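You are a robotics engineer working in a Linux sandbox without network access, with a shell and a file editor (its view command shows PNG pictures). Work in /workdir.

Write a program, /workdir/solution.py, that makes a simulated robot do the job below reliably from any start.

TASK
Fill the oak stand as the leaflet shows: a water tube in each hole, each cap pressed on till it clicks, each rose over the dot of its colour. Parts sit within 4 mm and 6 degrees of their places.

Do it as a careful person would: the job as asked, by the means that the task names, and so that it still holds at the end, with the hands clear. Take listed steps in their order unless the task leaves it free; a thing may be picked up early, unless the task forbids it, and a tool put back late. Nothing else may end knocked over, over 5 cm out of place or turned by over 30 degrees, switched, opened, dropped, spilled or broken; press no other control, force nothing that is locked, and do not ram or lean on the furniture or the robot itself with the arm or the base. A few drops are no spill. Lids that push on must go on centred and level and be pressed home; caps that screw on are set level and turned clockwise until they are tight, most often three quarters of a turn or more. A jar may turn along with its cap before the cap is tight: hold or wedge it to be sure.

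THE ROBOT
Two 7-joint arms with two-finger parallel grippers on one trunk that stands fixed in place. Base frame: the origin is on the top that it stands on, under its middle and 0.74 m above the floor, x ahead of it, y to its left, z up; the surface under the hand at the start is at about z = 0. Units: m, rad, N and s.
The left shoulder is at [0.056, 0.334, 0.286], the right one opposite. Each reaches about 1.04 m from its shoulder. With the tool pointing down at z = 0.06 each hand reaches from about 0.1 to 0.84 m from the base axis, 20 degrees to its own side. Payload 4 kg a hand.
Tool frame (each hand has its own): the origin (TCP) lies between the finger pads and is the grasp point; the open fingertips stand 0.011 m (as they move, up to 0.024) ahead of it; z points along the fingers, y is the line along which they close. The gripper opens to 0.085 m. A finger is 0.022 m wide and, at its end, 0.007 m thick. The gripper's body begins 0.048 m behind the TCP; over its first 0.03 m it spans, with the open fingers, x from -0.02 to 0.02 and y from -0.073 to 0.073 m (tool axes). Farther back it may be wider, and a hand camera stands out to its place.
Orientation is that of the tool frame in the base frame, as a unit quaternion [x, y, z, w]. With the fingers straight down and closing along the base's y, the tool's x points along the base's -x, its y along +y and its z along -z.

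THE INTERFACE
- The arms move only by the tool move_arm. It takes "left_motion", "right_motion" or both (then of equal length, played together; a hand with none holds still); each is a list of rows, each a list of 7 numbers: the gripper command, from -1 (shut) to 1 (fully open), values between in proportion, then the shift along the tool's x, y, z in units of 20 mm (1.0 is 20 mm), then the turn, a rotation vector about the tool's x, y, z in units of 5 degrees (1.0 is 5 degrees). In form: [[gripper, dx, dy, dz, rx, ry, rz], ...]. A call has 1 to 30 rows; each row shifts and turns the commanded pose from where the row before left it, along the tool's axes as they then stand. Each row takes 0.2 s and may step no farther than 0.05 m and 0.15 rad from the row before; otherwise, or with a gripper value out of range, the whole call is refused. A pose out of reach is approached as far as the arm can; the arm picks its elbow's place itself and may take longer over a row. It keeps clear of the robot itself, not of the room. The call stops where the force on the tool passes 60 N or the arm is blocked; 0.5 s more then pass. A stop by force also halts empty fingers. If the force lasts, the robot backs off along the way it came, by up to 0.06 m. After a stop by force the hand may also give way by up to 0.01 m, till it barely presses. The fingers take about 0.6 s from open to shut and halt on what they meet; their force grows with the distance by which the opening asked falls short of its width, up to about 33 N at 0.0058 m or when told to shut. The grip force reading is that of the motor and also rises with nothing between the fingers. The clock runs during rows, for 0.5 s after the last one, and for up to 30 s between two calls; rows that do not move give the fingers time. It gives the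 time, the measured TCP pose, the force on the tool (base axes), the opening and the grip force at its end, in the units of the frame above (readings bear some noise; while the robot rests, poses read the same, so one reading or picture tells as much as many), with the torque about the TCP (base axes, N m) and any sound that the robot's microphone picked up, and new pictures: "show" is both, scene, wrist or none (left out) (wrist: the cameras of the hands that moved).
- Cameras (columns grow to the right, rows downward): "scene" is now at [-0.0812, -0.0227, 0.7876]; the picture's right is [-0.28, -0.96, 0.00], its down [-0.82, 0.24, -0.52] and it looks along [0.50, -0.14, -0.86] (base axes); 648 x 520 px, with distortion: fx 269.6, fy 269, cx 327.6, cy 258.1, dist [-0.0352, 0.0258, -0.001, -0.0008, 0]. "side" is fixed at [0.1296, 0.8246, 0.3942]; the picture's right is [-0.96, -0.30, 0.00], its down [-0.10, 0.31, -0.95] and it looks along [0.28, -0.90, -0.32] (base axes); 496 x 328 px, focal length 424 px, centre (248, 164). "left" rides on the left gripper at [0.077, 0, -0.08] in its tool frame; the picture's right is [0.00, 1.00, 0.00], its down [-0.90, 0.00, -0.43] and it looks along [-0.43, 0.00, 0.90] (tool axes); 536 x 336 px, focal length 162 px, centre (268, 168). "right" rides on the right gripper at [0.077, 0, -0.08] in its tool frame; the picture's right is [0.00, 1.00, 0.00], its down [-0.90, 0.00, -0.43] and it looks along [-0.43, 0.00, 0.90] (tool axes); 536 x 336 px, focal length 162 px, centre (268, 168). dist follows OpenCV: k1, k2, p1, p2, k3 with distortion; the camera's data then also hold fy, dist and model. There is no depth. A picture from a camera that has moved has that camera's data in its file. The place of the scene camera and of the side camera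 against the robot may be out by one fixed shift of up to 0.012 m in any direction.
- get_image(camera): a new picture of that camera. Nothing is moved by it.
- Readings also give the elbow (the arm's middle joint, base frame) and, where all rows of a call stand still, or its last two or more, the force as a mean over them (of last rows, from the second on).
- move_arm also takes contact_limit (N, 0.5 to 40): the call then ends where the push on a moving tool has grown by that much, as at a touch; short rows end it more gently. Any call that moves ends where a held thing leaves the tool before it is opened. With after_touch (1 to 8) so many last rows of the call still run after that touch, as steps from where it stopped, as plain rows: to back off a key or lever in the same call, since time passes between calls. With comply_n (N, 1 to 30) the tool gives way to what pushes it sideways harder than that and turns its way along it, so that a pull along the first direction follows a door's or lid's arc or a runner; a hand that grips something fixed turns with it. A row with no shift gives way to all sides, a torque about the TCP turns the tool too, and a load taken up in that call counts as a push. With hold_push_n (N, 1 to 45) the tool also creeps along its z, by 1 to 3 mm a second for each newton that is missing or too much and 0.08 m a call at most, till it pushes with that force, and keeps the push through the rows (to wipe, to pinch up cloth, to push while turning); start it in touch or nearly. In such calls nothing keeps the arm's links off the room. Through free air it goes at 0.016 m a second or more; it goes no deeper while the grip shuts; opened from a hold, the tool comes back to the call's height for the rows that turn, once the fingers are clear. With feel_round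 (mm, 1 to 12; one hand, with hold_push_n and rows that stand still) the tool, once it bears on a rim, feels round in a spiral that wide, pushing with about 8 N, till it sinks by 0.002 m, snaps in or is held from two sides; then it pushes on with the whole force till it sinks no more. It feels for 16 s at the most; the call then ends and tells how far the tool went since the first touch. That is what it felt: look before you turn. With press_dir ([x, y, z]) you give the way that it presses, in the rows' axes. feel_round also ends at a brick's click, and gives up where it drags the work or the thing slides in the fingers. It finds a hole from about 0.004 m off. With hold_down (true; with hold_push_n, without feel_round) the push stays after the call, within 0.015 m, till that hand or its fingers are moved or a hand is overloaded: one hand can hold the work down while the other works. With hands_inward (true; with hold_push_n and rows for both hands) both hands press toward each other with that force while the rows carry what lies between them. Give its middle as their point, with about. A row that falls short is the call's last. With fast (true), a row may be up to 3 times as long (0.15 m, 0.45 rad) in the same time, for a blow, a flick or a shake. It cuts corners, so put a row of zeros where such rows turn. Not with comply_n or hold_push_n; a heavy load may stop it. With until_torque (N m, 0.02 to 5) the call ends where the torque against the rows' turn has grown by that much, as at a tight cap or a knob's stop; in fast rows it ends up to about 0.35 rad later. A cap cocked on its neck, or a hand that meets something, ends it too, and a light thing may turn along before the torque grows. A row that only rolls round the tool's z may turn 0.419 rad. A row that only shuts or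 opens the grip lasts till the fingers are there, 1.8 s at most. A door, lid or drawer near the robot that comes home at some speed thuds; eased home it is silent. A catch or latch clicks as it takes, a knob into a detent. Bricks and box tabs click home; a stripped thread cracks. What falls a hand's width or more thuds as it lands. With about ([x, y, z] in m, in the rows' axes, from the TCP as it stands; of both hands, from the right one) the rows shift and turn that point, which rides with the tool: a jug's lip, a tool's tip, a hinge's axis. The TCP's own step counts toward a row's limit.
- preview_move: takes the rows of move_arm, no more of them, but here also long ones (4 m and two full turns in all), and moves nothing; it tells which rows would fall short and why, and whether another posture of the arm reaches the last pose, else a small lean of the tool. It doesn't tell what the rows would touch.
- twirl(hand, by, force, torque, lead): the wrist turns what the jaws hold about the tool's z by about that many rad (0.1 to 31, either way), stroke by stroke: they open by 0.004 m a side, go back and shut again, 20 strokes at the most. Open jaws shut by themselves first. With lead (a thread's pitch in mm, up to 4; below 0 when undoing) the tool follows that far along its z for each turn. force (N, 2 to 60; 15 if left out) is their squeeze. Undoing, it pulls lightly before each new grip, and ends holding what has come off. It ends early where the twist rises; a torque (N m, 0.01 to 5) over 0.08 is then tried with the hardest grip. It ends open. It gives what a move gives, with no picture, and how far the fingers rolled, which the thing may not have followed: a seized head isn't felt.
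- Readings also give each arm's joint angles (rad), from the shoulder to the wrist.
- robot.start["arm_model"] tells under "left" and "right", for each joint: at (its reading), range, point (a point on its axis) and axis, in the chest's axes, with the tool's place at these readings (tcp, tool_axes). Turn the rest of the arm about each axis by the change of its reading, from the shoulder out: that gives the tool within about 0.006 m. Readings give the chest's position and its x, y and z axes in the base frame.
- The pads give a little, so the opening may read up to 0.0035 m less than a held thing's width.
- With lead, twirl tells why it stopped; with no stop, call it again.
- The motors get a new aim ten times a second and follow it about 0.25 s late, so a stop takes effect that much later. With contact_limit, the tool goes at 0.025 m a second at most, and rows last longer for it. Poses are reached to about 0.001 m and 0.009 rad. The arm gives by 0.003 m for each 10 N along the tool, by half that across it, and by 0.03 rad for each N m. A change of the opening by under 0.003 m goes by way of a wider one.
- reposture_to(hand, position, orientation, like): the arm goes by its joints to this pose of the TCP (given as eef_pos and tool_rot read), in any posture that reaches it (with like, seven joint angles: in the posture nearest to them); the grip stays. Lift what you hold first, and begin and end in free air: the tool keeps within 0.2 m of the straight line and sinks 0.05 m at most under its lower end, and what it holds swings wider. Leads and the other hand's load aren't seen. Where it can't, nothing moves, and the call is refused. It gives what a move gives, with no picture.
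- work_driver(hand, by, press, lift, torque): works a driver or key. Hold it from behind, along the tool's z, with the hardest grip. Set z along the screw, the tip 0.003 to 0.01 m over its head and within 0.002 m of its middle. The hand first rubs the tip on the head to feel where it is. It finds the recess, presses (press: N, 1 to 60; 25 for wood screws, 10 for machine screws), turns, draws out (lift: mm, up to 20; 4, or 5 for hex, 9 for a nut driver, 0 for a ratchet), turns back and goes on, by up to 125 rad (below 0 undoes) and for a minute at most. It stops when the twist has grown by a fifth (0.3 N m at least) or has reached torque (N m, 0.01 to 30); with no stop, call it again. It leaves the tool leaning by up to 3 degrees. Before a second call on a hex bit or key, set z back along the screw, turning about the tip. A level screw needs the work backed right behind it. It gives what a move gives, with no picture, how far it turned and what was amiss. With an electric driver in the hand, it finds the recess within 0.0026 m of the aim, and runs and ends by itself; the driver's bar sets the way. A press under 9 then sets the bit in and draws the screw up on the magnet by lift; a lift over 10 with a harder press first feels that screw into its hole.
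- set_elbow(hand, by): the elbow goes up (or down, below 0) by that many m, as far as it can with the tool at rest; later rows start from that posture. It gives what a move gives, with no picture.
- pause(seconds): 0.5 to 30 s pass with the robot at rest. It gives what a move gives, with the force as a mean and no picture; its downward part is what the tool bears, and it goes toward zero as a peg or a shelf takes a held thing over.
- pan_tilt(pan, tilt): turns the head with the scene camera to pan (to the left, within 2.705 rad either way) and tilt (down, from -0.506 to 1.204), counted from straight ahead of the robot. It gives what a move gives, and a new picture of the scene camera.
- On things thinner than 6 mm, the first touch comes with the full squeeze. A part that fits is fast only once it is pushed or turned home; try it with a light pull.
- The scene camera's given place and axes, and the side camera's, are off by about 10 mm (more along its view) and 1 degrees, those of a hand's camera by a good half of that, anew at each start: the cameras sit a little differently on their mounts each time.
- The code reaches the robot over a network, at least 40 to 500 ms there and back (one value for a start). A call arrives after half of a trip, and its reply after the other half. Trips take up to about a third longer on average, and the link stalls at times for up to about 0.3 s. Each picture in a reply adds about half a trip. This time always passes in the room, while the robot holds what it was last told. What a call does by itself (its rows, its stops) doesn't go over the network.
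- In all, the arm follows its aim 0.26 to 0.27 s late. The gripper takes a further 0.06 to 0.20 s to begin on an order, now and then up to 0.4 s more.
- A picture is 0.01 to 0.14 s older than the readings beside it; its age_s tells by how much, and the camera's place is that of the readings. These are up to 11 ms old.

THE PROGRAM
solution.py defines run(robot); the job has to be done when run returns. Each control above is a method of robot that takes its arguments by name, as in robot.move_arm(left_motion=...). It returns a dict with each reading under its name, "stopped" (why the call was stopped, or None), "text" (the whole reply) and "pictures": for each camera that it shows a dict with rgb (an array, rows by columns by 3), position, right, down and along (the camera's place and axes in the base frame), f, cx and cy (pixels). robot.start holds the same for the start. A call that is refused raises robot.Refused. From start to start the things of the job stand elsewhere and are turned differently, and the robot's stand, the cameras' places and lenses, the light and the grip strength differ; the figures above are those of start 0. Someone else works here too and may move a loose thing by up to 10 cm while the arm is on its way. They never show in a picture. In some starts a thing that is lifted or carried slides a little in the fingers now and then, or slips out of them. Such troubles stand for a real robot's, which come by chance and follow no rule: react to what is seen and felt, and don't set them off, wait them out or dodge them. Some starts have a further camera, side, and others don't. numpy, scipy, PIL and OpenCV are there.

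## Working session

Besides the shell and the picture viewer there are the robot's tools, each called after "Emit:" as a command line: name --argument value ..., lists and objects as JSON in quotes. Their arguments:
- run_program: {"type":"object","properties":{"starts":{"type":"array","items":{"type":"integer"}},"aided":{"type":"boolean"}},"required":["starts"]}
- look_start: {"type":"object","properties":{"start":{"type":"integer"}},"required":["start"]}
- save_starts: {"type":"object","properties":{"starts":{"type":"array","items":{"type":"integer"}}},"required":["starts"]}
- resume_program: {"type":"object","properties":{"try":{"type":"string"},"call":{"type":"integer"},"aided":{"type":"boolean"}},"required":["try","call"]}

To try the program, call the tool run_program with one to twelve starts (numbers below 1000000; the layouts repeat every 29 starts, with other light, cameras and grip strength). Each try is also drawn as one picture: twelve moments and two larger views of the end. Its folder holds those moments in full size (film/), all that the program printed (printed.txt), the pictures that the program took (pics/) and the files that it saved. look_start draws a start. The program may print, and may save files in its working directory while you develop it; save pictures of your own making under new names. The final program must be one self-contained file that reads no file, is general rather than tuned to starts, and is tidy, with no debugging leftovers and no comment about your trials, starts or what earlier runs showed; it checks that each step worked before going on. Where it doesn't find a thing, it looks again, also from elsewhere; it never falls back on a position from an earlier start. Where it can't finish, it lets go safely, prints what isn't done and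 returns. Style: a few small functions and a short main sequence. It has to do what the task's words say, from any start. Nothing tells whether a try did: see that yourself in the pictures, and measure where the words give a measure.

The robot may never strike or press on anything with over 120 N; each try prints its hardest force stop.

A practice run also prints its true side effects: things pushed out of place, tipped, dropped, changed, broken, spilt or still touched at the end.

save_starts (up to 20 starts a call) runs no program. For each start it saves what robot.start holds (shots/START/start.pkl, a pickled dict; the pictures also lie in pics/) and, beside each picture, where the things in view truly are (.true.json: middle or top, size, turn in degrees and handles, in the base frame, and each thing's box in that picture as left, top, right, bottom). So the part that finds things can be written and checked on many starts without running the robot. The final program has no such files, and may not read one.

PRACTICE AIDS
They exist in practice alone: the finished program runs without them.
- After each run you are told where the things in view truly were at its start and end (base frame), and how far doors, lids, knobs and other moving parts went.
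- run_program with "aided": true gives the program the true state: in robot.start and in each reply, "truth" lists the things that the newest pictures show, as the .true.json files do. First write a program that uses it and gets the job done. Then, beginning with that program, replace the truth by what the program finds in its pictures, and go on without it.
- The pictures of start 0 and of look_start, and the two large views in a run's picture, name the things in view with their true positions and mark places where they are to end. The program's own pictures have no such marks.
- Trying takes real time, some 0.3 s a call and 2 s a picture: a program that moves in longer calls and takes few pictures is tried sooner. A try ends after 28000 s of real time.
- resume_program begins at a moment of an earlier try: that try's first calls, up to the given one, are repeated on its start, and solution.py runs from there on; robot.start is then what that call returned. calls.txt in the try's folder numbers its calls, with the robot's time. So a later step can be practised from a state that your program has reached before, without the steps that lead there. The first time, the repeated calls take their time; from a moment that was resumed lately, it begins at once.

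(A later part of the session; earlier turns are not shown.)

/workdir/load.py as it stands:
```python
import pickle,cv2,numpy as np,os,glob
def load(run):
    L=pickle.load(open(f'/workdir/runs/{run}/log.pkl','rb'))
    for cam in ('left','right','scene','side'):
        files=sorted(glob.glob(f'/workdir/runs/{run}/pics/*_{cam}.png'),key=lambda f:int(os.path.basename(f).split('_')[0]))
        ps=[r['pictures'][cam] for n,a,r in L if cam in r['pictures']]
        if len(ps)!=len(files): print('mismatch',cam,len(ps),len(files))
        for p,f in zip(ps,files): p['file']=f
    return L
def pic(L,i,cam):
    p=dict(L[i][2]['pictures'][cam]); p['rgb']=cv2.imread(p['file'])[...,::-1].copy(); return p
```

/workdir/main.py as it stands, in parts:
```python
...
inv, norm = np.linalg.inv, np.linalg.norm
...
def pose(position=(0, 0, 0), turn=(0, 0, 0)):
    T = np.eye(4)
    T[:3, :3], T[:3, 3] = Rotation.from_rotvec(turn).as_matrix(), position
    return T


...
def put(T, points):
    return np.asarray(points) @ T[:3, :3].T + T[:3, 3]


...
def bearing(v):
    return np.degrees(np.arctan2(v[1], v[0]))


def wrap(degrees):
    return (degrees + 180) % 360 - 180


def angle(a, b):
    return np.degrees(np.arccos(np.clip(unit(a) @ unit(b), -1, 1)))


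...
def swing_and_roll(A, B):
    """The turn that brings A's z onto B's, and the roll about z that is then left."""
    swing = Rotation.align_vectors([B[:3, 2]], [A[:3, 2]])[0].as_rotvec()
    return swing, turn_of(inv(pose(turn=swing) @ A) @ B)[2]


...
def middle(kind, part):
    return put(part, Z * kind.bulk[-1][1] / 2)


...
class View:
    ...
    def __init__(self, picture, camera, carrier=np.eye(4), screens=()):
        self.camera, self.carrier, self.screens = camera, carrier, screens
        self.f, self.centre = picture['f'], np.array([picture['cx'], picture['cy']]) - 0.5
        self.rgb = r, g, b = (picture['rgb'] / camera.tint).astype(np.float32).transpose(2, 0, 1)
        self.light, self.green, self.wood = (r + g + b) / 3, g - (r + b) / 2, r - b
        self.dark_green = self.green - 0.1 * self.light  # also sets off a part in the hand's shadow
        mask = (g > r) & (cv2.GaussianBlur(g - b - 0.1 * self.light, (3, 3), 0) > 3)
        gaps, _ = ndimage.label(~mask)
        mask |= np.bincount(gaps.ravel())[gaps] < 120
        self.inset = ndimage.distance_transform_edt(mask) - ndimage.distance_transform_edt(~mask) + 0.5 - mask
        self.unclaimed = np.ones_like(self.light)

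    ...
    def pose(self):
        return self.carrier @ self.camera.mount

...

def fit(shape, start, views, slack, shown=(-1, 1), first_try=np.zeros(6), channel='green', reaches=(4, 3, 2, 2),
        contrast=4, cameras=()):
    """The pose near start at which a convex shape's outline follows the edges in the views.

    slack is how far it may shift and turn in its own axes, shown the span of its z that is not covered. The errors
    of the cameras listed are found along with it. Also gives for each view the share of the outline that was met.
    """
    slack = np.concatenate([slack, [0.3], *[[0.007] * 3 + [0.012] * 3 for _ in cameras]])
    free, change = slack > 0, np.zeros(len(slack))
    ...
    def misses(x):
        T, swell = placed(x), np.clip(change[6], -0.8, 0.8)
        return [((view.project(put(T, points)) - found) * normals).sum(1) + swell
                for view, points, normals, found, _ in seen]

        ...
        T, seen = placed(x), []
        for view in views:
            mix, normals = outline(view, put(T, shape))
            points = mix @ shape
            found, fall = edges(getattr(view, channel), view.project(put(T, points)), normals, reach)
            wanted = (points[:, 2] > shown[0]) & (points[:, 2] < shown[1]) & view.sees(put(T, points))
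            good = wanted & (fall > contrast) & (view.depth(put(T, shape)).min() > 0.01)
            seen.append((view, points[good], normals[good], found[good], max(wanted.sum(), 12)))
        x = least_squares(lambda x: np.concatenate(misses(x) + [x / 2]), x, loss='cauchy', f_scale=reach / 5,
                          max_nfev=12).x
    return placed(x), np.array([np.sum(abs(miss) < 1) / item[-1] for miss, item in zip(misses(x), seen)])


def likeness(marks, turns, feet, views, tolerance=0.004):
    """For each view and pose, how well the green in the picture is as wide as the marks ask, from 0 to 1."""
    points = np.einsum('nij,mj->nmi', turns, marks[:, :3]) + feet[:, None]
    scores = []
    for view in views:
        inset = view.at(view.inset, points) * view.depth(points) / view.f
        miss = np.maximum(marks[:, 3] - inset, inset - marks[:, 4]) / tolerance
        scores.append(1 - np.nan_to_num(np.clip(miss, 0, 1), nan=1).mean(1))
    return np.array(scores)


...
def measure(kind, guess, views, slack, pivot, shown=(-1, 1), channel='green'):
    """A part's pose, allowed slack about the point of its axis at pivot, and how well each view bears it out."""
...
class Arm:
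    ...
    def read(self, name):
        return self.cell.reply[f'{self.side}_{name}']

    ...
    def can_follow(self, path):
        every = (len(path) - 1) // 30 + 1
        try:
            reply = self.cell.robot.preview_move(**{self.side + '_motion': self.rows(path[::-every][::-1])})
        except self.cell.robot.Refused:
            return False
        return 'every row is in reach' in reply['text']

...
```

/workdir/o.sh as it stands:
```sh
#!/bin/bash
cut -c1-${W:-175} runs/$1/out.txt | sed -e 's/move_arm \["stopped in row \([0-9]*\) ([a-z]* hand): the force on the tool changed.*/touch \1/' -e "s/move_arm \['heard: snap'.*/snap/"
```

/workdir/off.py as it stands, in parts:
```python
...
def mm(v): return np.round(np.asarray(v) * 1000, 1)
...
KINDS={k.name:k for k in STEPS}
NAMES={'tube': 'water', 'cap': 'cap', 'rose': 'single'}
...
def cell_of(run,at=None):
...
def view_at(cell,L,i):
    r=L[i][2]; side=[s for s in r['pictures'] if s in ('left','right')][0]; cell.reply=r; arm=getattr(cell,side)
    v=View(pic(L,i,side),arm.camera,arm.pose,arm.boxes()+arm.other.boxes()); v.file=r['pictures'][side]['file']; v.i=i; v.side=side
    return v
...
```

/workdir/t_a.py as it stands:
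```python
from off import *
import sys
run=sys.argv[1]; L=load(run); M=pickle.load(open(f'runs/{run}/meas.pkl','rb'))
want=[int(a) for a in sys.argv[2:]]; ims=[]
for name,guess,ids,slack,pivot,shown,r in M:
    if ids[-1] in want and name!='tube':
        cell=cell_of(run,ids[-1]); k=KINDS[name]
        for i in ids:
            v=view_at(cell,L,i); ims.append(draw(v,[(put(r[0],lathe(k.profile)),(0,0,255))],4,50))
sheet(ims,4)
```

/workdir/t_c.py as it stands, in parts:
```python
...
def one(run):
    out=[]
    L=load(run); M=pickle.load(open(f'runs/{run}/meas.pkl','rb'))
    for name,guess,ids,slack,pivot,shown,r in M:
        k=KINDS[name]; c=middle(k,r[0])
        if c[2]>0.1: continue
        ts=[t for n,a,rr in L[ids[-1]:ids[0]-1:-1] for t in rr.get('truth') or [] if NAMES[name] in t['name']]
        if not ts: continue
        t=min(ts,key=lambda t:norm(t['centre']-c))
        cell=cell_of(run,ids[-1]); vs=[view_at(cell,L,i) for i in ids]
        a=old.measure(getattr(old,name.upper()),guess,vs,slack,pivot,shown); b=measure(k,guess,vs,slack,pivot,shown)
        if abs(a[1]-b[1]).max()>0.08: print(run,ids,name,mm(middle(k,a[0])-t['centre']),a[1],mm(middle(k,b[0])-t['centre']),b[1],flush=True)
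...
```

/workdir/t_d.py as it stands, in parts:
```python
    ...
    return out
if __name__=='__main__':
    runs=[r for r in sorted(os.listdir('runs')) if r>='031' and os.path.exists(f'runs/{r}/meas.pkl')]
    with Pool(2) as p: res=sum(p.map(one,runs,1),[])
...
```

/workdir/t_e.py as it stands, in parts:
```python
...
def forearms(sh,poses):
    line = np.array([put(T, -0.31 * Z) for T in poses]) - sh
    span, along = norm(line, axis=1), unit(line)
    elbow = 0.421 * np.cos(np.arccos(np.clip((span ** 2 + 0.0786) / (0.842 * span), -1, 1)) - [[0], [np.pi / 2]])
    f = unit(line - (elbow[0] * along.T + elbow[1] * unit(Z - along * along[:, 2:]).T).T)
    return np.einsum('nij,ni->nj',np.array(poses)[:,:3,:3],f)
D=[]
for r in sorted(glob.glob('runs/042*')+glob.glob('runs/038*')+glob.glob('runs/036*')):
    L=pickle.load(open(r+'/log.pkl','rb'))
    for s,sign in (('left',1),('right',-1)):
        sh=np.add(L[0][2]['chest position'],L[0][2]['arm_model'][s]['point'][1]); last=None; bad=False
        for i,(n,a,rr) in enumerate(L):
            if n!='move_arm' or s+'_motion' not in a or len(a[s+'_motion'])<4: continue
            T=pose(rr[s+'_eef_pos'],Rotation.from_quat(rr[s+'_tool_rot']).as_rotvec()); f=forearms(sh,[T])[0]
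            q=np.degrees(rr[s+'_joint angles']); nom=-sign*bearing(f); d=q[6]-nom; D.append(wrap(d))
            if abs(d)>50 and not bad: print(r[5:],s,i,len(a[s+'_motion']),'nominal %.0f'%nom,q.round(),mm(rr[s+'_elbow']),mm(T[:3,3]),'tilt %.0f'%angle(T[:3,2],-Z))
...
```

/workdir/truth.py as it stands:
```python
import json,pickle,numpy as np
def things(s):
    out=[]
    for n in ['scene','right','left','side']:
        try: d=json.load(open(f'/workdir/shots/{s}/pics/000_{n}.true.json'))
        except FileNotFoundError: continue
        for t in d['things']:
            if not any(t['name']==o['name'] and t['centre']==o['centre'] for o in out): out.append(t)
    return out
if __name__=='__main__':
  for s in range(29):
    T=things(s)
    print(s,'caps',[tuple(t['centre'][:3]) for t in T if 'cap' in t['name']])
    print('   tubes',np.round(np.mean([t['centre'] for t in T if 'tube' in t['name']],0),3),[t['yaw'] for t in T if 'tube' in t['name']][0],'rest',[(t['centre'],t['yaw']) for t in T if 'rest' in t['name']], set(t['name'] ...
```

```bash
cd /workdir; cat > t_f.py <<'E'
from off import *
import glob
exec(open('t_e.py').read().split('D=[]')[0])
rows=[]
for r in sorted(glob.glob('runs/042*')+glob.glob('runs/038*')+glob.glob('runs/036*')):
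    L=pickle.load(open(r+'/log.pkl','rb'))
    for s,sign in (('left',1),('right',-1)):
        sh=np.add(L[0][2]['chest position'],L[0][2]['arm_model'][s]['point'][1]); prev=L[0][2]
        P=lambda rr:pose(rr[s+'_eef_pos'],Rotation.from_quat(rr[s+'_tool_rot']).as_rotvec())
        for i,(n,a,rr) in enumerate(L):
            if n=='preview_move' or s+'_eef_pos' not in rr: continue
            if n=='move_arm' and s+'_motion' in a and 8<len(a[s+'_motion'])<30 and L[i-1][0]=='preview_move':
                A,B=P(prev),P(rr); turned=[bearing(put(T,-0.31*Z)-sh) for T in (A,B)]
                est=np.degrees(prev[s+'_joint angles'][6])+sign*(np.degrees(swing_and_roll(A,B)[1])+wrap(turned[1]-turned[0]))
                nom=-sign*bearing(forearms(sh,[B])[0]); nom+=360*round((est-nom)/360)
                q=np.degrees(rr[s+'_joint angles']); rows.append((est,nom,q[6],q[2],q[5],rr[s+'_elbow'][1]*sign*1000,r[5:],s,i))
            prev=rr
for x in sorted(rows):
    if abs(x[0])>135 or abs(x[2])>165: print('est %.0f nom %.0f q7 %.0f q3 %.0f q6 %.0f elbow %.0f'%x[:6],*x[6:])
E
python3 t_f.py | awk '$2<0 || NR%4==0'
```

```text
est -312 nom -334 q7 27 q3 38 q6 81 elbow 334 042_start327 left 2
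est -277 nom -335 q7 20 q3 -60 q6 82 elbow 369 042_start328 left 222
est -274 nom -259 q7 67 q3 -63 q6 77 elbow 82 042_start328 left 404
est -263 nom -263 q7 67 q3 -65 q6 34 elbow 287 036_start8 left 47
est -262 nom -262 q7 69 q3 -64 q6 34 elbow 289 038_start8 left 47
est -261 nom -262 q7 79 q3 -53 q6 32 elbow 293 036_start21 left 46
est -252 nom -253 q7 86 q3 -50 q6 84 elbow 49 042_start339 right 67
est -250 nom -251 q7 99 q3 -36 q6 32 elbow 297 038_start26 left 48
est -247 nom -248 q7 94 q3 -46 q6 33 elbow 300 038_start9 left 46
est -247 nom -248 q7 103 q3 -29 q6 31 elbow 294 042_start339 left 46
est -240 nom -240 q7 101 q3 -54 q6 85 elbow 62 042_start327 right 340
est -238 nom -239 q7 109 q3 -31 q6 32 elbow 292 036_start16 left 47
est -237 nom -238 q7 102 q3 -46 q6 82 elbow 55 038_start9 right 67
est -229 nom -230 q7 117 q3 -29 q6 34 elbow 287 042_start331 left 46
est -224 nom -224 q7 99 q3 -59 q6 66 elbow 279 038_start9 left 400
est -221 nom -180 q7 140 q3 -31 q6 19 elbow 156 042_start339 left 191
est -219 nom -132 q7 124 q3 -41 q6 1 elbow 236 042_start327 left 164
est -208 nom -137 q7 147 q3 -45 q6 7 elbow 359 038_start3 right 79
est -207 nom -124 q7 163 q3 -47 q6 1 elbow 307 036_start21 left 131
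est -204 nom -172 q7 158 q3 -35 q6 30 elbow 244 042_start331 left 192
est -204 nom -220 q7 -175 q3 84 q6 88 elbow 15 042_start341 left 280
est -202 nom -173 q7 156 q3 -43 q6 34 elbow 237 042_start327 left 569
est -202 nom -135 q7 144 q3 -50 q6 10 elbow 338 042_start339 left 108
est -201 nom -135 q7 148 q3 -49 q6 10 elbow 337 036_start26 left 108
est -201 nom -133 q7 151 q3 -49 q6 9 elbow 335 038_start26 left 109
est -198 nom -145 q7 150 q3 -51 q6 17 elbow 346 036_start16 left 137
est -198 nom -173 q7 147 q3 -57 q6 40 elbow 287 036_start21 left 503
est -195 nom -166 q7 153 q3 -57 q6 35 elbow 310 036_start21 left 470
est -195 nom -156 q7 166 q3 -41 q6 27 elbow 322 038_start3 left 192
est -194 nom -137 q7 141 q3 -56 q6 18 elbow 391 042_start323 left 135
est -191 nom -133 q7 153 q3 -51 q6 15 elbow 310 036_start8 left 138
est -189 nom -134 q7 141 q3 -60 q6 21 elbow 360 042_start327 left 136
est -188 nom -137 q7 155 q3 -51 q6 21 elbow 407 038_start3 right 107
est -187 nom -204 q7 -163 q3 66 q6 76 elbow 102 038_start26 right 527
est -184 nom -204 q7 -167 q3 65 q6 88 elbow 94 042_start331 right 483
est -183 nom -135 q7 155 q3 -54 q6 23 elbow 350 038_start9 left 107
est -182 nom -212 q7 -174 q3 69 q6 45 elbow 175 042_start328 right 584
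est -181 nom -148 q7 159 q3 -54 q6 37 elbow 342 042_start341 left 109
est -180 nom -128 q7 165 q3 -54 q6 19 elbow 440 042_start323 left 105
est -180 nom -163 q7 -164 q3 -3 q6 60 elbow 151 042_start328 left 597
est -180 nom -162 q7 -161 q3 1 q6 60 elbow 148 038_start26 left 504
est -177 nom -158 q7 -162 q3 -10 q6 57 elbow 210 042_start327 left 538
est -177 nom -173 q7 -162 q3 18 q6 50 elbow 108 036_start8 left 59
est -177 nom -173 q7 -162 q3 19 q6 50 elbow 105 038_start8 left 59
est -177 nom -169 q7 -162 q3 17 q6 80 elbow 82 042_start341 left 2593
est -176 nom -174 q7 -162 q3 19 q6 50 elbow 111 042_start327 left 59
est -176 nom -158 q7 -162 q3 -11 q6 57 elbow 218 036_start8 left 483
est -176 nom -144 q7 -148 q3 -7 q6 44 elbow 242 042_start331 left 106
est -176 nom -193 q7 -174 q3 49 q6 37 elbow 276 036_start21 right 362
est -176 nom -214 q7 -175 q3 61 q6 62 elbow 91 038_start3 right 406
est -176 nom -219 q7 -176 q3 76 q6 79 elbow -32 042_start341 left 1172
est -176 nom -156 q7 -161 q3 -11 q6 57 elbow 207 038_start9 left 555
est -175 nom -154 q7 -160 q3 -14 q6 56 elbow 219 038_start26 left 457
est -175 nom -219 q7 -175 q3 76 q6 79 elbow -31 042_start341 left 372
est -175 nom -155 q7 -159 q3 -10 q6 57 elbow 208 042_start328 left 563
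est -175 nom -219 q7 -175 q3 77 q6 79 elbow -33 042_start341 left 1877
est -175 nom -140 q7 -131 q3 18 q6 51 elbow 255 038_start3 left 136
est -175 nom -151 q7 -162 q3 -25 q6 50 elbow 265 036_start8 left 452
est -175 nom -162 q7 -167 q3 -18 q6 33 elbow 294 036_start21 right 38
est -175 nom -173 q7 -165 q3 13 q6 43 elbow 153 038_start26 left 265
est -174 nom -195 q7 -175 q3 36 q6 48 elbow 226 038_start26 right 444
est -174 nom -154 q7 -132 q3 57 q6 83 elbow 58 042_start339 left 476
est -174 nom -158 q7 -157 q3 2 q6 65 elbow 162 042_start323 left 482
est -174 nom -211 q7 -175 q3 67 q6 48 elbow 158 042_start328 right 489
est -173 nom -126 q7 -138 q3 -20 q6 30 elbow 304 038_start9 left 79
est -172 nom -168 q7 -168 q3 -5 q6 33 elbow 280 042_start327 right 39
est -172 nom -123 q7 -133 q3 -16 q6 31 elbow 299 042_start328 left 79
est -172 nom -223 q7 -169 q3 -73 q6 97 elbow 41 042_start328 left 216
est -172 nom -173 q7 -157 q3 24 q6 51 elbow 102 036_start21 left 58
est -172 nom -140 q7 -156 q3 -28 q6 40 elbow 279 036_start21 left 263
est -172 nom -166 q7 -167 q3 -8 q6 33 elbow 292 038_start8 right 39
est -171 nom -166 q7 -167 q3 -7 q6 33 elbow 289 036_start8 right 39
est -171 nom -161 q7 -156 q3 10 q6 76 elbow 134 042_start341 left 2549
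est -171 nom -157 q7 -157 q3 -2 q6 66 elbow 193 036_start16 left 445
est -171 nom -166 q7 -161 q3 11 q6 83 elbow 48 038_start26 left 540
est -171 nom -152 q7 -162 q3 -25 q6 56 elbow 278 036_start21 left 438
est -171 nom -220 q7 -156 q3 90 q6 59 elbow 54 038_start9 right 574
est -170 nom -132 q7 -142 q3 -17 q6 36 elbow 242 036_start21 left 105
est -170 nom -150 q7 -156 q3 -17 q6 56 elbow 264 042_start327 left 502
est -170 nom -202 q7 -175 q3 43 q6 61 elbow 148 042_start331 right 420
est -170 nom -178 q7 -162 q3 26 q6 51 elbow 307 042_start331 right 389
est -170 nom -132 q7 -144 q3 -19 q6 37 elbow 310 036_start16 left 79
est -170 nom -147 q7 -159 q3 -25 q6 54 elbow 278 042_start328 left 502
est -169 nom -216 q7 -174 q3 65 q6 55 elbow 110 036_start8 right 471
est -169 nom -147 q7 -159 q3 -24 q6 54 elbow 276 038_start9 left 522
est -169 nom -157 q7 -154 q3 4 q6 72 elbow 170 042_start331 left 467
est -168 nom -151 q7 -154 q3 -9 q6 62 elbow 227 042_start323 left 448
est -168 nom -134 q7 -134 q3 -1 q6 46 elbow 327 042_start331 left 79
est -167 nom -131 q7 -152 q3 -31 q6 35 elbow 298 038_start8 left 109
est -166 nom -142 q7 -149 q3 -19 q6 51 elbow 289 042_start327 left 469
est -166 nom -215 q7 -166 q3 73 q6 64 elbow 79 038_start3 right 482
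est -166 nom -153 q7 -151 q3 4 q6 71 elbow 185 042_start341 left 2506
est -165 nom -219 q7 -175 q3 73 q6 55 elbow 99 036_start21 right 395
est -165 nom -131 q7 -147 q3 -26 q6 37 elbow 287 036_start8 left 111
est -165 nom -149 q7 -155 q3 -19 q6 33 elbow 297 042_start339 right 38
est -165 nom -157 q7 -163 q3 -15 q6 34 elbow 266 042_start328 right 38
est -164 nom -168 q7 -149 q3 29 q6 49 elbow 112 042_start328 left 58
est -164 nom -218 q7 -175 q3 86 q6 92 elbow -40 042_start341 left 299
est -164 nom -160 q7 -153 q3 16 q6 87 elbow 73 036_start16 left 479
est -164 nom -148 q7 -153 q3 -13 q6 63 elbow 258 036_start16 left 411
est -164 nom -139 q7 -146 q3 -31 q6 50 elbow 356 036_start21 left 374
est -164 nom -127 q7 -139 q3 -19 q6 37 elbow 342 036_start16 right 108
est -164 nom -129 q7 -123 q3 10 q6 44 elbow 169 036_start8 left 62
est -163 nom -197 q7 -160 q3 62 q6 47 elbow 179 042_start339 right 531
est -163 nom -130 q7 -123 q3 11 q6 44 elbow 164 038_start8 left 62
est -163 nom -136 q7 -140 q3 -17 q6 50 elbow 341 042_start327 left 435
est -163 nom -129 q7 -123 q3 12 q6 44 elbow 164 042_start327 left 62
est -163 nom -166 q7 -148 q3 28 q6 50 elbow 114 038_start9 left 58
est -162 nom -180 q7 -172 q3 16 q6 42 elbow 320 036_start8 right 377
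est -162 nom -149 q7 -146 q3 5 q6 71 elbow 117 036_start16 left 297
est -161 nom -142 q7 -156 q3 -34 q6 56 elbow 337 036_start8 left 420
est -161 nom -125 q7 -127 q3 -4 q6 43 elbow 360 042_start323 left 79
est -161 nom -155 q7 -159 q3 -12 q6 35 elbow 265 038_start9 right 38
est -160 nom -132 q7 -140 q3 -13 q6 46 elbow 201 038_start8 left 379
est -160 nom -140 q7 -154 q3 -31 q6 54 elbow 331 042_start328 left 468
est -160 nom -121 q7 -138 q3 -26 q6 33 elbow 314 036_start8 left 82
est -160 nom -131 q7 -122 q3 19 q6 49 elbow 147 036_start21 left 61
est -160 nom -143 q7 -148 q3 -13 q6 61 elbow 276 042_start323 left 418
est -159 nom -154 q7 -155 q3 -10 q6 33 elbow 297 038_start26 right 40
est -159 nom -121 q7 -138 q3 -25 q6 33 elbow 314 038_start8 left 82
est -159 nom -168 q7 -145 q3 37 q6 56 elbow 73 038_start26 left 60
est -159 nom -199 q7 -175 q3 41 q6 49 elbow 168 042_start323 right 405
est -159 nom -130 q7 -129 q3 -1 q6 48 elbow 172 038_start8 right 384
est -158 nom -168 q7 -143 q3 39 q6 57 elbow 71 036_start26 left 60
est -158 nom -140 q7 -128 q3 23 q6 55 elbow 112 042_start328 left 61
est -158 nom -220 q7 -157 q3 92 q6 63 elbow 39 036_start21 right 458
est -158 nom -194 q7 -153 q3 69 q6 52 elbow 154 036_start8 right 515
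est -158 nom -203 q7 -164 q3 63 q6 53 elbow 123 042_start323 right 469
est -158 nom -140 q7 -129 q3 22 q6 55 elbow 112 038_start9 left 61
est -158 nom -142 q7 -140 q3 3 q6 68 elbow 157 042_start323 right 241
est -157 nom -209 q7 -175 q3 65 q6 48 elbow 167 038_start9 right 508
est -157 nom -147 q7 -143 q3 8 q6 76 elbow 120 042_start341 left 264
est -157 nom -198 q7 -156 q3 68 q6 56 elbow 157 038_start3 right 513
est -157 nom -152 q7 -152 q3 -5 q6 33 elbow 292 036_start26 right 40
est -156 nom -135 q7 -147 q3 -33 q6 54 elbow 350 036_start8 left 389
est -156 nom -141 q7 -138 q3 6 q6 69 elbow 152 036_start16 left 269
est -156 nom -169 q7 -154 q3 26 q6 44 elbow 296 042_start323 right 371
est -156 nom -122 q7 -130 q3 -15 q6 41 elbow 301 042_start327 left 80
est -155 nom -166 q7 -140 q3 42 q6 57 elbow 71 042_start339 left 58
est -154 nom -196 q7 -175 q3 39 q6 46 elbow 193 036_start16 right 398
est -154 nom -185 q7 -163 q3 57 q6 39 elbow 267 042_start328 right 618
est -154 nom -188 q7 -147 q3 65 q6 63 elbow 152 042_start331 right 515
est -154 nom -113 q7 -111 q3 6 q6 60 elbow 368 038_start3 right 166
est -154 nom -194 q7 -134 q3 96 q6 59 elbow 84 036_start21 right 490
est -153 nom -140 q7 -135 q3 10 q6 74 elbow 144 038_start3 right 270
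est -153 nom -181 q7 -142 q3 66 q6 52 elbow 202 038_start26 right 560
est -153 nom -158 q7 -138 q3 32 q6 47 elbow 133 042_start323 left 58
est -153 nom -145 q7 -144 q3 0 q6 34 elbow 275 042_start323 right 38
est -152 nom -139 q7 -137 q3 4 q6 73 elbow 166 042_start341 left 238
est -152 nom -121 q7 -135 q3 -20 q6 44 elbow 456 042_start341 right 137
est -152 nom -176 q7 -155 q3 40 q6 44 elbow 254 036_start16 right 498
est -150 nom -135 q7 -131 q3 6 q6 67 elbow 188 036_start16 left 242
est -150 nom -149 q7 -136 q3 22 q6 44 elbow 159 038_start3 left 60
est -150 nom -160 q7 -135 q3 39 q6 53 elbow 94 036_start16 left 59
est -149 nom -129 q7 -138 q3 -19 q6 55 elbow 278 036_start8 left 239
est -149 nom -197 q7 -175 q3 41 q6 45 elbow 214 042_start339 right 462
est -149 nom -127 q7 -134 q3 -15 q6 51 elbow 270 036_start21 right 289
est -149 nom -115 q7 -118 q3 -8 q6 44 elbow 330 036_start21 right 41
est -149 nom -129 q7 -138 q3 -20 q6 55 elbow 284 038_start8 left 306
est -147 nom -184 q7 -142 q3 84 q6 47 elbow 192 038_start9 right 611
est -147 nom -136 q7 -122 q3 28 q6 61 elbow 122 042_start323 left 61
est -147 nom -130 q7 -122 q3 15 q6 69 elbow 155 042_start341 right 2432
est -147 nom -142 q7 -126 q3 33 q6 65 elbow 84 036_start16 left 62
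est -146 nom -163 q7 -133 q3 50 q6 53 elbow 256 042_start341 right 2615
est -145 nom -134 q7 -152 q3 -33 q6 71 elbow 133 042_start327 right 256
est -145 nom -113 q7 -123 q3 -17 q6 40 elbow 442 042_start339 right 136
est -145 nom -171 q7 -136 q3 63 q6 47 elbow 231 042_start339 right 564
est -145 nom -121 q7 -125 q3 -9 q6 51 elbow 439 042_start331 right 163
est -145 nom -127 q7 -133 q3 -11 q6 61 elbow 263 042_start323 right 300
est -145 nom -170 q7 -143 q3 49 q6 50 elbow 226 042_start341 right 2579
est -144 nom -137 q7 -138 q3 -7 q6 33 elbow 302 036_start16 right 39
est -144 nom -124 q7 -128 q3 -8 q6 57 elbow 269 038_start26 right 277
est -144 nom -149 q7 -131 q3 39 q6 75 elbow 49 042_start341 left 63
est -143 nom -155 q7 -128 q3 43 q6 57 elbow 61 042_start331 left 58
est -143 nom -100 q7 -99 q3 2 q6 53 elbow 300 042_start327 right 42
est -142 nom -101 q7 -100 q3 1 q6 54 elbow 311 038_start8 right 42
est -142 nom -101 q7 -100 q3 1 q6 54 elbow 306 036_start8 right 42
est -142 nom -121 q7 -115 q3 10 q6 58 elbow 278 042_start323 right 41
est -142 nom -156 q7 -128 q3 47 q6 62 elbow 37 042_start341 left 60
est -141 nom -118 q7 -128 q3 -16 q6 51 elbow 485 042_start341 right 164
est -141 nom -113 q7 -112 q3 1 q6 51 elbow 337 042_start328 right 41
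est -140 nom -116 q7 -119 q3 -6 q6 49 elbow 391 036_start16 right 165
est -140 nom -119 q7 -122 q3 -7 q6 52 elbow 286 036_start8 right 324
est -140 nom -135 q7 -133 q3 1 q6 85 elbow 142 038_start3 left 298
est -139 nom -180 q7 -141 q3 65 q6 53 elbow 158 042_start323 right 501
est -139 nom -115 q7 -112 q3 5 q6 53 elbow 312 036_start16 right 42
est -139 nom -114 q7 -111 q3 4 q6 54 elbow 333 038_start9 right 41
est -139 nom -175 q7 -131 q3 70 q6 58 elbow 120 042_start341 right 2492
est -139 nom -119 q7 -124 q3 -11 q6 53 elbow 300 036_start21 right 313
est -138 nom -142 q7 -126 q3 27 q6 39 elbow 202 038_start3 right 39
est -137 nom -101 q7 -107 q3 -8 q6 52 elbow 474 038_start26 right 138
est -137 nom -102 q7 -107 q3 -9 q6 53 elbow 477 036_start26 right 135
est -136 nom -90 q7 -94 q3 -6 q6 57 elbow 435 038_start8 right 185
est -127 nom -181 q7 -167 q3 27 q6 64 elbow 221 036_start8 right 408
est 135 nom 152 q7 118 q3 -63 q6 63 elbow 294 042_start327 right 134
est 136 nom 132 q7 123 q3 -35 q6 74 elbow 342 036_start26 right 608
est 136 nom 142 q7 129 q3 -32 q6 77 elbow 458 042_start341 right 217
est 136 nom 131 q7 125 q3 -33 q6 74 elbow 341 036_start26 left 597
est 137 nom 137 q7 126 q3 -50 q6 74 elbow 375 036_start26 left 635
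est 137 nom 140 q7 139 q3 -7 q6 78 elbow 411 042_start331 left 6
est 137 nom 144 q7 140 q3 -20 q6 73 elbow 377 036_start26 right 449
est 137 nom 137 q7 116 q3 -36 q6 42 elbow 423 042_start323 left 229
est 138 nom 141 q7 131 q3 -29 q6 77 elbow 449 038_start3 left 207
est 138 nom 142 q7 131 q3 -36 q6 75 elbow 452 042_start323 right 17
est 138 nom 131 q7 126 q3 -25 q6 74 elbow 332 038_start9 right 443
est 139 nom 138 q7 130 q3 -37 q6 73 elbow 356 036_start26 right 503
est 139 nom 140 q7 137 q3 -11 q6 78 elbow 422 042_start331 left 210
est 139 nom 144 q7 138 q3 -25 q6 76 elbow 420 036_start16 right 18
est 140 nom 146 q7 133 q3 -37 q6 78 elbow 377 042_start341 right 729
est 140 nom 136 q7 130 q3 -18 q6 78 elbow 314 042_start341 right 1123
est 140 nom 135 q7 134 q3 -20 q6 72 elbow 335 038_start8 left 392
est 141 nom 146 q7 136 q3 -25 q6 79 elbow 464 042_start341 right 726
est 141 nom 148 q7 127 q3 -65 q6 74 elbow 477 042_start339 right 17
est 141 nom 146 q7 139 q3 -17 q6 80 elbow 449 042_start341 right 1729
est 142 nom 147 q7 148 q3 -24 q6 74 elbow 347 038_start8 left 274
est 142 nom 147 q7 147 q3 -16 q6 75 elbow 340 038_start8 right 285
est 142 nom 147 q7 147 q3 -11 q6 75 elbow 339 038_start8 right 471
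est 143 nom 146 q7 135 q3 -30 q6 78 elbow 367 042_start341 right 1732
est 143 nom 137 q7 135 q3 -19 q6 73 elbow 332 036_start26 left 10
est 143 nom 149 q7 87 q3 75 q6 85 elbow 652 038_start26 right 18
est 144 nom 148 q7 142 q3 -31 q6 75 elbow 402 042_start339 right 276
est 144 nom 148 q7 145 q3 -21 q6 76 elbow 396 036_start26 left 489
est 144 nom 148 q7 150 q3 11 q6 76 elbow 366 042_start339 left 6
est 144 nom 137 q7 135 q3 -13 q6 73 elbow 327 042_start339 left 9
est 146 nom 196 q7 160 q3 -73 q6 73 elbow 104 038_start9 left 367
est 147 nom 153 q7 144 q3 -58 q6 75 elbow 399 038_start8 left 6
est 147 nom 143 q7 140 q3 -25 q6 73 elbow 344 042_start328 right 541
est 149 nom 153 q7 152 q3 -11 q6 76 elbow 360 042_start327 left 7
est 149 nom 152 q7 147 q3 -21 q6 77 elbow 413 036_start26 left 388
est 149 nom 153 q7 153 q3 -7 q6 76 elbow 358 038_start8 right 241
est 149 nom 152 q7 154 q3 10 q6 76 elbow 352 042_start327 right 18
est 150 nom 153 q7 154 q3 6 q6 76 elbow 352 036_start21 left 6
est 150 nom 153 q7 155 q3 10 q6 76 elbow 350 038_start8 left 389
est 152 nom 176 q7 136 q3 -77 q6 72 elbow 473 042_start328 right 189
est 154 nom 140 q7 157 q3 27 q6 49 elbow 148 042_start339 left 339
est 155 nom 158 q7 157 q3 -13 q6 77 elbow 380 038_start8 right 263
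est 167 nom 173 q7 157 q3 -43 q6 63 elbow 392 038_start9 right 459
est 182 nom 209 q7 -151 q3 -1 q6 38 elbow 285 038_start26 left 412
est 233 nom 252 q7 -110 q3 -2 q6 52 elbow 474 036_start26 right 162
est 307 nom 386 q7 13 q3 -79 q6 83 elbow 409 038_start26 right 210
est 328 nom 353 q7 -9 q3 -16 q6 61 elbow 314 038_start8 left 173
est 335 nom 385 q7 19 q3 -67 q6 82 elbow 371 042_start341 left 214
est 346 nom 384 q7 23 q3 -37 q6 82 elbow 350 042_start323 right 286
est 349 nom 385 q7 16 q3 -73 q6 82 elbow 390 038_start8 left 517
est 351 nom 387 q7 24 q3 -41 q6 81 elbow 355 042_start341 right 123
est 353 nom 385 q7 23 q3 -37 q6 82 elbow 355 042_start327 left 150
est 356 nom 384 q7 -23 q3 -110 q6 98 elbow 598 042_start331 left 386
est 360 nom 385 q7 26 q3 -17 q6 81 elbow 344 038_start3 left 16
est 361 nom 385 q7 26 q3 -19 q6 81 elbow 344 042_start323 right 4
est 362 nom 385 q7 26 q3 2 q6 82 elbow 338 042_start328 right 240
est 365 nom 385 q7 25 q3 -20 q6 81 elbow 344 038_start9 left 121
est 366 nom 387 q7 26 q3 -9 q6 81 elbow 340 042_start341 right 278
est 369 nom 385 q7 26 q3 -1 q6 82 elbow 340 036_start8 right 311
est 370 nom 385 q7 25 q3 -10 q6 82 elbow 344 036_start21 left 521
est 372 nom 386 q7 25 q3 -12 q6 81 elbow 340 036_start26 right 458
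est 372 nom 385 q7 26 q3 -2 q6 82 elbow 341 042_start323 left 2
est 373 nom 385 q7 26 q3 -1 q6 81 elbow 343 042_start341 left 2446
est 375 nom 385 q7 26 q3 5 q6 81 elbow 338 038_start8 right 4
est 375 nom 385 q7 26 q3 23 q6 81 elbow 333 038_start3 left 122
est 377 nom 385 q7 27 q3 13 q6 81 elbow 337 042_start341 left 2
est 378 nom 385 q7 24 q3 -28 q6 81 elbow 348 038_start8 left 261
est 380 nom 384 q7 26 q3 27 q6 81 elbow 335 042_start328 right 362
est 382 nom 385 q7 25 q3 -15 q6 81 elbow 344 038_start3 right 93
est 384 nom 385 q7 26 q3 7 q6 81 elbow 338 042_start327 left 586
est 387 nom 385 q7 26 q3 7 q6 81 elbow 340 036_start26 left 548
```

```bash
cd /workdir; W=170 ./o.sh 042_start339 | awk '$1>=179 && $1<=262'; sed -i "s/if ids\[-1\] in want and name!='tube':/if ids[-1] in want and (name!='tube' or slack[1]==0.0005):/; s/,4,50))/,4,int(os.environ.get('H',50))))/" t_a.py; H=60 python3 t_a.py 042_start339 193 196 203 206
```

```text
179 PICK tube 4 right (0, 30) [242.5 125.    5. ] lean 0.0@0 t=337
180   measure tube [240.7 130.5   5. ] lean 0.0@0 moved [-1.8  5.5  0. ] turned 0.0 [1.] 
183   measure tube [240.8 130.    5. ] lean 0.0@0 moved [ 0.1 -0.6  0. ] turned 0.0 [1. 1.] 
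187   picked 16.7 24.3
189   carried [ 169.6 -325.7  177. ] cam 165 16.7 24.9 [-0.9  1.4 -2.1  2.3  0.6  1.7  1.3]
191   watch True left 76 wanted [ 77. 277.] dist 189.5 tilt 30 [ 0.7  0.8 -0.5  1.7 -0.   0.3  2.4]
193   measure tube [ 162.7 -333.9   93.6] lean 7.3@77 moved [ 1.  -0.7 -3.1] turned 7.3 [0.62 0.96] 
196   measure tube [ 166.2 -317.9  100.1] lean 4.6@-100 moved [-0.1  0.2  3.2] turned 4.8 [0.45 1.  ] 
198   watch True left 135 wanted [-227.  -27.] dist 190.7 tilt 30 [2.1 0.6 0.6 2.  0.2 0.2 0.5]
200   measure tube [ 169.2 -317.   101.4] lean 7.3@-134 moved [-2.1 -0.4  3.9] turned 7.2 [0.77 0.87] 
203   measure tube [ 175.1 -334.2   89.6] lean 9.3@117 moved [ 4.4  1.3 -8.6] turned 9.4 [0.53 0.84] 
206   measure tube [ 155.3 -313.6  106.4] lean 10.9@-58 moved [-2.7 -1.7  8.3] turned 10.6 [0.98 0.65] 
209   measure tube [ 168.9 -327.2   94.2] lean 3.5@130 moved [ 1.6  0.  -2.8] turned 3.2 [0.76 0.66] 
213     . touch 4
214     . move_arm ['the right tool went since the first touch: [-0.0021, 0.0005, -0.0007]']
214   push False foot [-1.6  0.9 -4.1] F [1.4, -3.3, 9.8]
217   watch True left 75 wanted [-293.  -93.] dist 189.7 tilt 30 [ 0.5  0.9 -0.8  1.7  0.5  0.4  2. ]
219   measure tube [ 155.8 -325.6   97.4] lean 4.3@26 moved [-0.7 -0.5  2.1] turned 4.3 [0.65 0.99] 
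222   measure tube [ 166.3 -326.    96. ] lean 1.7@94 moved [ 0.2 -0.2 -0.5] turned 1.7 [0.63 1.  ] 
224     . touch 4
225     . move_arm ['the right tool went since the first touch: [-0.0001, -0.0017, -0.0009]']
225   push False foot [-0.1 -1.  -3.5] F [2.9, -0.3, 6.2]
228   watch True left 120 wanted [-239.  -39.] dist 229.6 tilt 30 [1.9 0.5 0.5 2.2 0.5 0.  0.6]
230   measure tube [ 168.9 -317.9   98.7] lean 7.6@-135 moved [-1.8  0.3  3.6] turned 7.8 [0.92 0.72] 
233   measure tube [ 171.4 -333.7   92.2] lean 8.0@115 moved [ 2.1  0.1 -5.4] turned 7.8 [0.68 0.83] 
236   measure tube [ 166.3 -324.6   98.5] lean 0.8@149 moved [-0.1 -0.2  1.3] turned 0.9 [0.65 0.81] 
239     . touch 4
240     . move_arm ['the right tool went since the first touch: [-0.0013, -0.0011, -0.0007]']
240   push False foot [-0.4 -0.9 -4.5] F [3.5, 0.1, 6.4]
243   watch True left 135 wanted [-226.  -26.] dist 189.9 tilt 30 [2.1 0.6 0.5 2.  0.4 0.2 0.3]
245   measure tube [ 165.6 -320.6   97. ] lean 5.0@-138 moved [-1.3 -0.5  2.8] turned 5.2 [0.8  0.71] 
248   measure tube [ 165.3 -323.5   97.1] lean 0.8@-111 moved [-0.1  0.1  0.2] turned 0.9 [0.92 0.64] 
252     . touch 4
253     . move_arm ['the right tool went since the first touch: [0.0013, -0.0009, -0.0354]', 'stopped in row 2 (right hand): it sank and bears again, or is held from two 
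253   push True foot [  2.4  -1.4 -41. ] F [0.0, -0.2, 2.0]
259   measure tube [ 165.  -324.    12.2] lean 0.7@156 moved [-0.4 -0.1  0.2] turned 0.7 [1.] 
259   seated tube [-1.1  0.2  0.2] [1.] 
259   is_seated True 
```

View /workdir/v/a.png

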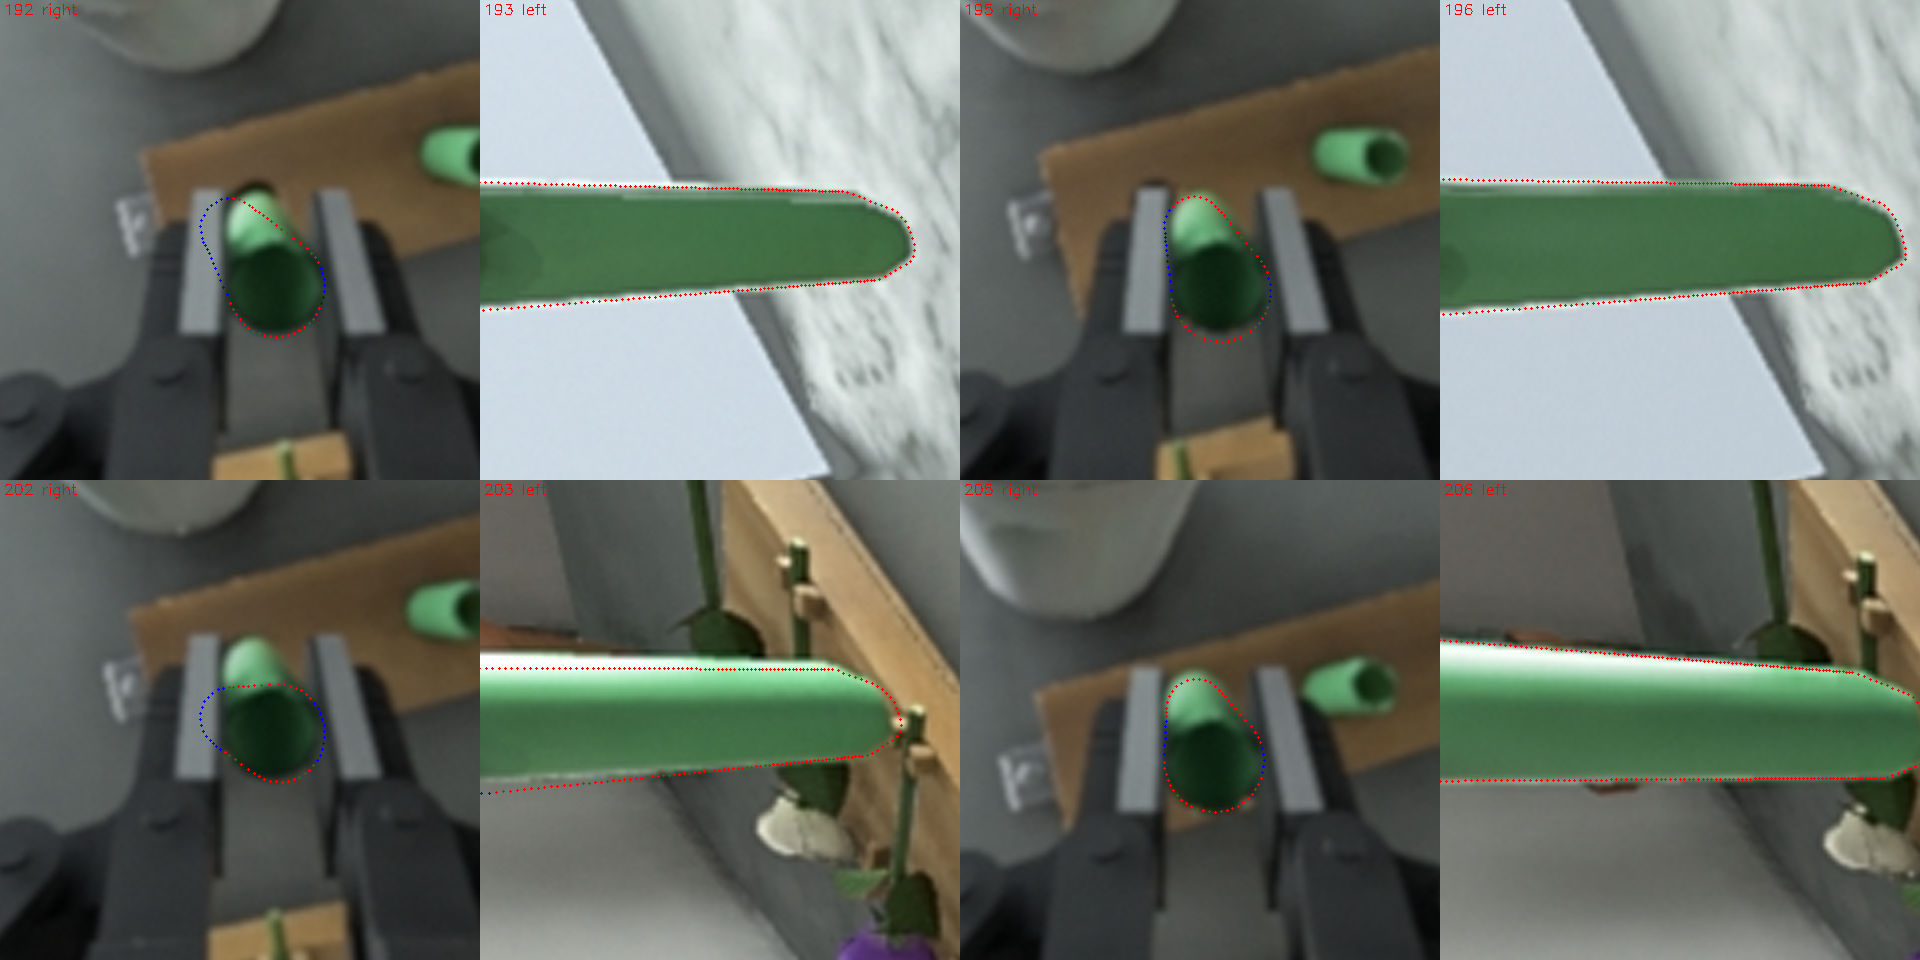

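```bash
cd /workdir; cat > t_w.py <<'E'
from off import *
import sys,os,main
from multiprocessing import Pool
src=open('main.py').read()
import re
body=src[src.index('def fit('):src.index('def likeness')]
old="""        x = least_squares(lambda x: np.concatenate(misses(x) + [x / 2]), x, loss='cauchy', f_scale=reach / 5,
                          max_nfev=12).x
"""
assert old in body
def variant(neff,k):
    new=f"""        c = reach / 5
        x = least_squares(lambda x: np.concatenate([np.sign(m) * c * np.sqrt(np.log1p((m / c) ** 2) * min({neff} / max(len(m), 1), 1)) for m in misses(x)] + [x * {k}]), x, max_nfev=12).x
"""
    ns=vars(main).copy(); exec(body.replace(old,new),ns); return ns['fit']
V={'old':main.fit,'n1000':variant(1000,0.5),'n40':variant(40,0.5),'n20':variant(20,0.5),'n10':variant(10,0.5),'n5':variant(5,0.5)}
def one(run):
    out=[]
    L=load(run); M=pickle.load(open(f'runs/{run}/meas.pkl','rb'))
    for name,guess,ids,slack,pivot,shown,r in M:
        if name!=sys.argv[1]: continue
        k=KINDS[name]; c=middle(k,r[0])
        if c[2]<0.1 or slack[3]==0.06: continue
        ts=[t for n,a,rr in L[ids[-1]:ids[0]-1:-1] for t in rr.get('truth') or [] if NAMES[name] in t['name']]
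        if not ts and run<'042': continue
        t=min(ts,key=lambda t:norm(t['centre']-c)) if ts else None
        if t and (norm(t['centre']-c)>0.02 or abs(t['tilt']-angle(r[0][:3,2],Z))>15): continue
        cell=cell_of(run,ids[-1]); vs=[view_at(cell,L,i) for i in ids]
        row={}
        for ch,f in V.items():
            main.fit=f
            T,sh=main.measure(k,guess,vs,slack,pivot,shown,'dark_green')
            row[ch]=(mm(middle(k,T)-t['centre']) if t else None,angle(T[:3,2],Z)-t['tilt'] if t else None,sh,inv(vs[0].carrier)@T)
        out.append((run,ids,c[2],row))
    return out
if __name__=='__main__':
    runs=[r for r in sorted(os.listdir('runs')) if r>='030' and os.path.exists(f'runs/{r}/meas.pkl')]
    with Pool(2) as p: allres=sum(p.map(one,runs,1),[])
    pickle.dump(allres,open(f'w_{sys.argv[1]}.pkl','wb'))
    res=[r for r in allres if r[3]['old'][0] is not None]
    for ch in V:
        e=np.array([r[3][ch][0] for r in res]); a=np.abs([r[3][ch][1] for r in res]); s=np.array([r[3][ch][2].min() for r in res]); h=norm(e[:,:2],axis=1)
        d=[norm(p[3][ch][3][:3,3]-q[3][ch][3][:3,3])*1000 for p,q in zip(allres,allres[1:]) if p[0]==q[0] and q[1][0]-p[1][-1]<5]
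        print(ch,len(e),'xy',np.percentile(h,[50,90,97,100]),'z',np.percentile(e[:,2],[3,50,97]),'ang',np.percentile(a,[50,90,97,100]),'share',np.percentile(s,[0,3,10,25,50]),'repeat',len(d),np.percentile(d,[50,75,90,100]))
E
time (for k in tube cap rose; do echo $k; OMP_NUM_THREADS=1 python3 t_w.py $k; done)
```

```text
tube
old 95 xy [0.86 2.02 2.99 3.7 ] z [-2.22 -0.2   1.42] ang [0.8  2.38 2.89 3.32] share [0.3  0.38 0.42 0.51 0.69] repeat 29 [ 2.5   5.98  8.13 17.04]
n1000 95 xy [0.81 1.96 3.   3.85] z [-2.4  -0.2   1.24] ang [0.78 2.17 2.71 3.12] share [0.3  0.38 0.42 0.51 0.69] repeat 29 [3.33 5.59 6.7  7.88]
n40 95 xy [0.81 1.71 3.   3.83] z [-1.97 -0.2   1.47] ang [0.56 1.56 2.24 3.71] share [0.31 0.38 0.43 0.5  0.72] repeat 29 [3.36 6.14 7.66 8.33]
n20 95 xy [0.82 1.56 3.   3.73] z [-2.59 -0.2   1.45] ang [0.53 1.5  1.78 3.6 ] share [0.36 0.38 0.42 0.5  0.66] repeat 29 [ 4.36  6.99  9.43 11.92]
n10 95 xy [0.76 1.41 2.94 3.65] z [-1.8  -0.1   1.37] ang [0.54 1.2  1.47 3.55] share [0.29 0.35 0.42 0.48 0.59] repeat 29 [ 3.75  9.05 12.53 15.96]
n5 95 xy [0.71 1.32 2.85 3.45] z [-1.75 -0.1   1.35] ang [0.51 1.01 1.26 3.52] share [0.25 0.32 0.4  0.48 0.53] repeat 29 [ 2.82  9.07 13.98 17.22]
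cap
old 105 xy [0.45 0.9  1.06 1.34] z [-0.1  0.7  1.4] ang [ 1.19  3.44  5.71 11.25] share [0.46 0.56 0.65 0.73 0.8 ] repeat 58 [0.36 0.73 1.05 2.95]
n1000 105 xy [0.45 0.85 1.1  8.37] z [-0.19  0.6   1.49] ang [ 1.11  3.28  5.5  11.51] share [0.12 0.49 0.65 0.72 0.8 ] repeat 58 [0.46 0.76 1.28 9.07]
n40 105 xy [0.42 0.84 1.12 8.37] z [-0.19  0.6   1.49] ang [ 1.13  3.26  5.56 10.42] share [0.12 0.51 0.65 0.72 0.8 ] repeat 58 [0.46 0.73 1.17 9.07]
n20 105 xy [0.5  0.84 1.2  8.59] z [-0.19  0.6   1.49] ang [1.27 3.36 5.83 7.5 ] share [0.1  0.47 0.63 0.72 0.77] repeat 58 [0.53 0.83 1.39 9.11]
n10 105 xy [0.45 0.91 1.3  7.71] z [-0.1   0.7   1.58] ang [1.34 3.77 6.8  7.31] share [0.12 0.48 0.56 0.68 0.75] repeat 58 [0.63 0.87 1.67 8.11]
n5 105 xy [0.58 1.18 1.82 8.65] z [-0.3  0.6  1.5] ang [ 1.19  4.81  7.57 11.81] share [0.07 0.43 0.52 0.61 0.68] repeat 58 [0.69 1.15 1.69 9.04]
rose
old 42 xy [1.29 4.86 5.18 5.22] z [-0.83  0.1   0.7 ] ang [0.43 0.68 0.75 0.81] share [0.53 0.56 0.59 0.68 0.92] repeat 10 [0.56 0.66 1.02 1.43]
n1000 42 xy [1.29 4.86 5.1  5.22] z [-0.83  0.1   0.7 ] ang [0.43 0.67 0.76 0.79] share [0.54 0.57 0.59 0.71 0.93] repeat 10 [0.55 0.65 1.   1.37]
n40 42 xy [1.29 4.86 5.08 5.22] z [-0.68  0.3   0.78] ang [0.4  0.65 0.83 0.85] share [0.64 0.68 0.73 0.85 0.95] repeat 10 [0.44 0.54 0.71 0.75]
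n20 42 xy [1.25 4.89 4.96 5.22] z [-0.6  0.4  0.8] ang [0.36 0.62 0.81 1.2 ] share [0.61 0.64 0.71 0.84 0.93] repeat 10 [0.45 0.59 0.74 0.81]
n10 42 xy [1.24 4.81 4.96 5.22] z [-0.48  0.35  0.88] ang [0.34 0.6  0.72 0.81] share [0.53 0.58 0.62 0.84 0.91] repeat 10 [0.46 0.78 1.45 4.35]
n5 42 xy [1.21 5.   5.26 5.35] z [-0.61  0.3   0.9 ] ang [0.3  0.66 0.76 1.07] share [0.54 0.55 0.6  0.76 0.9 ] repeat 10 [0.67 1.03 2.4  4.87]
real	2m48.056s
user	5m14.441s
sys	0m0.979s
```

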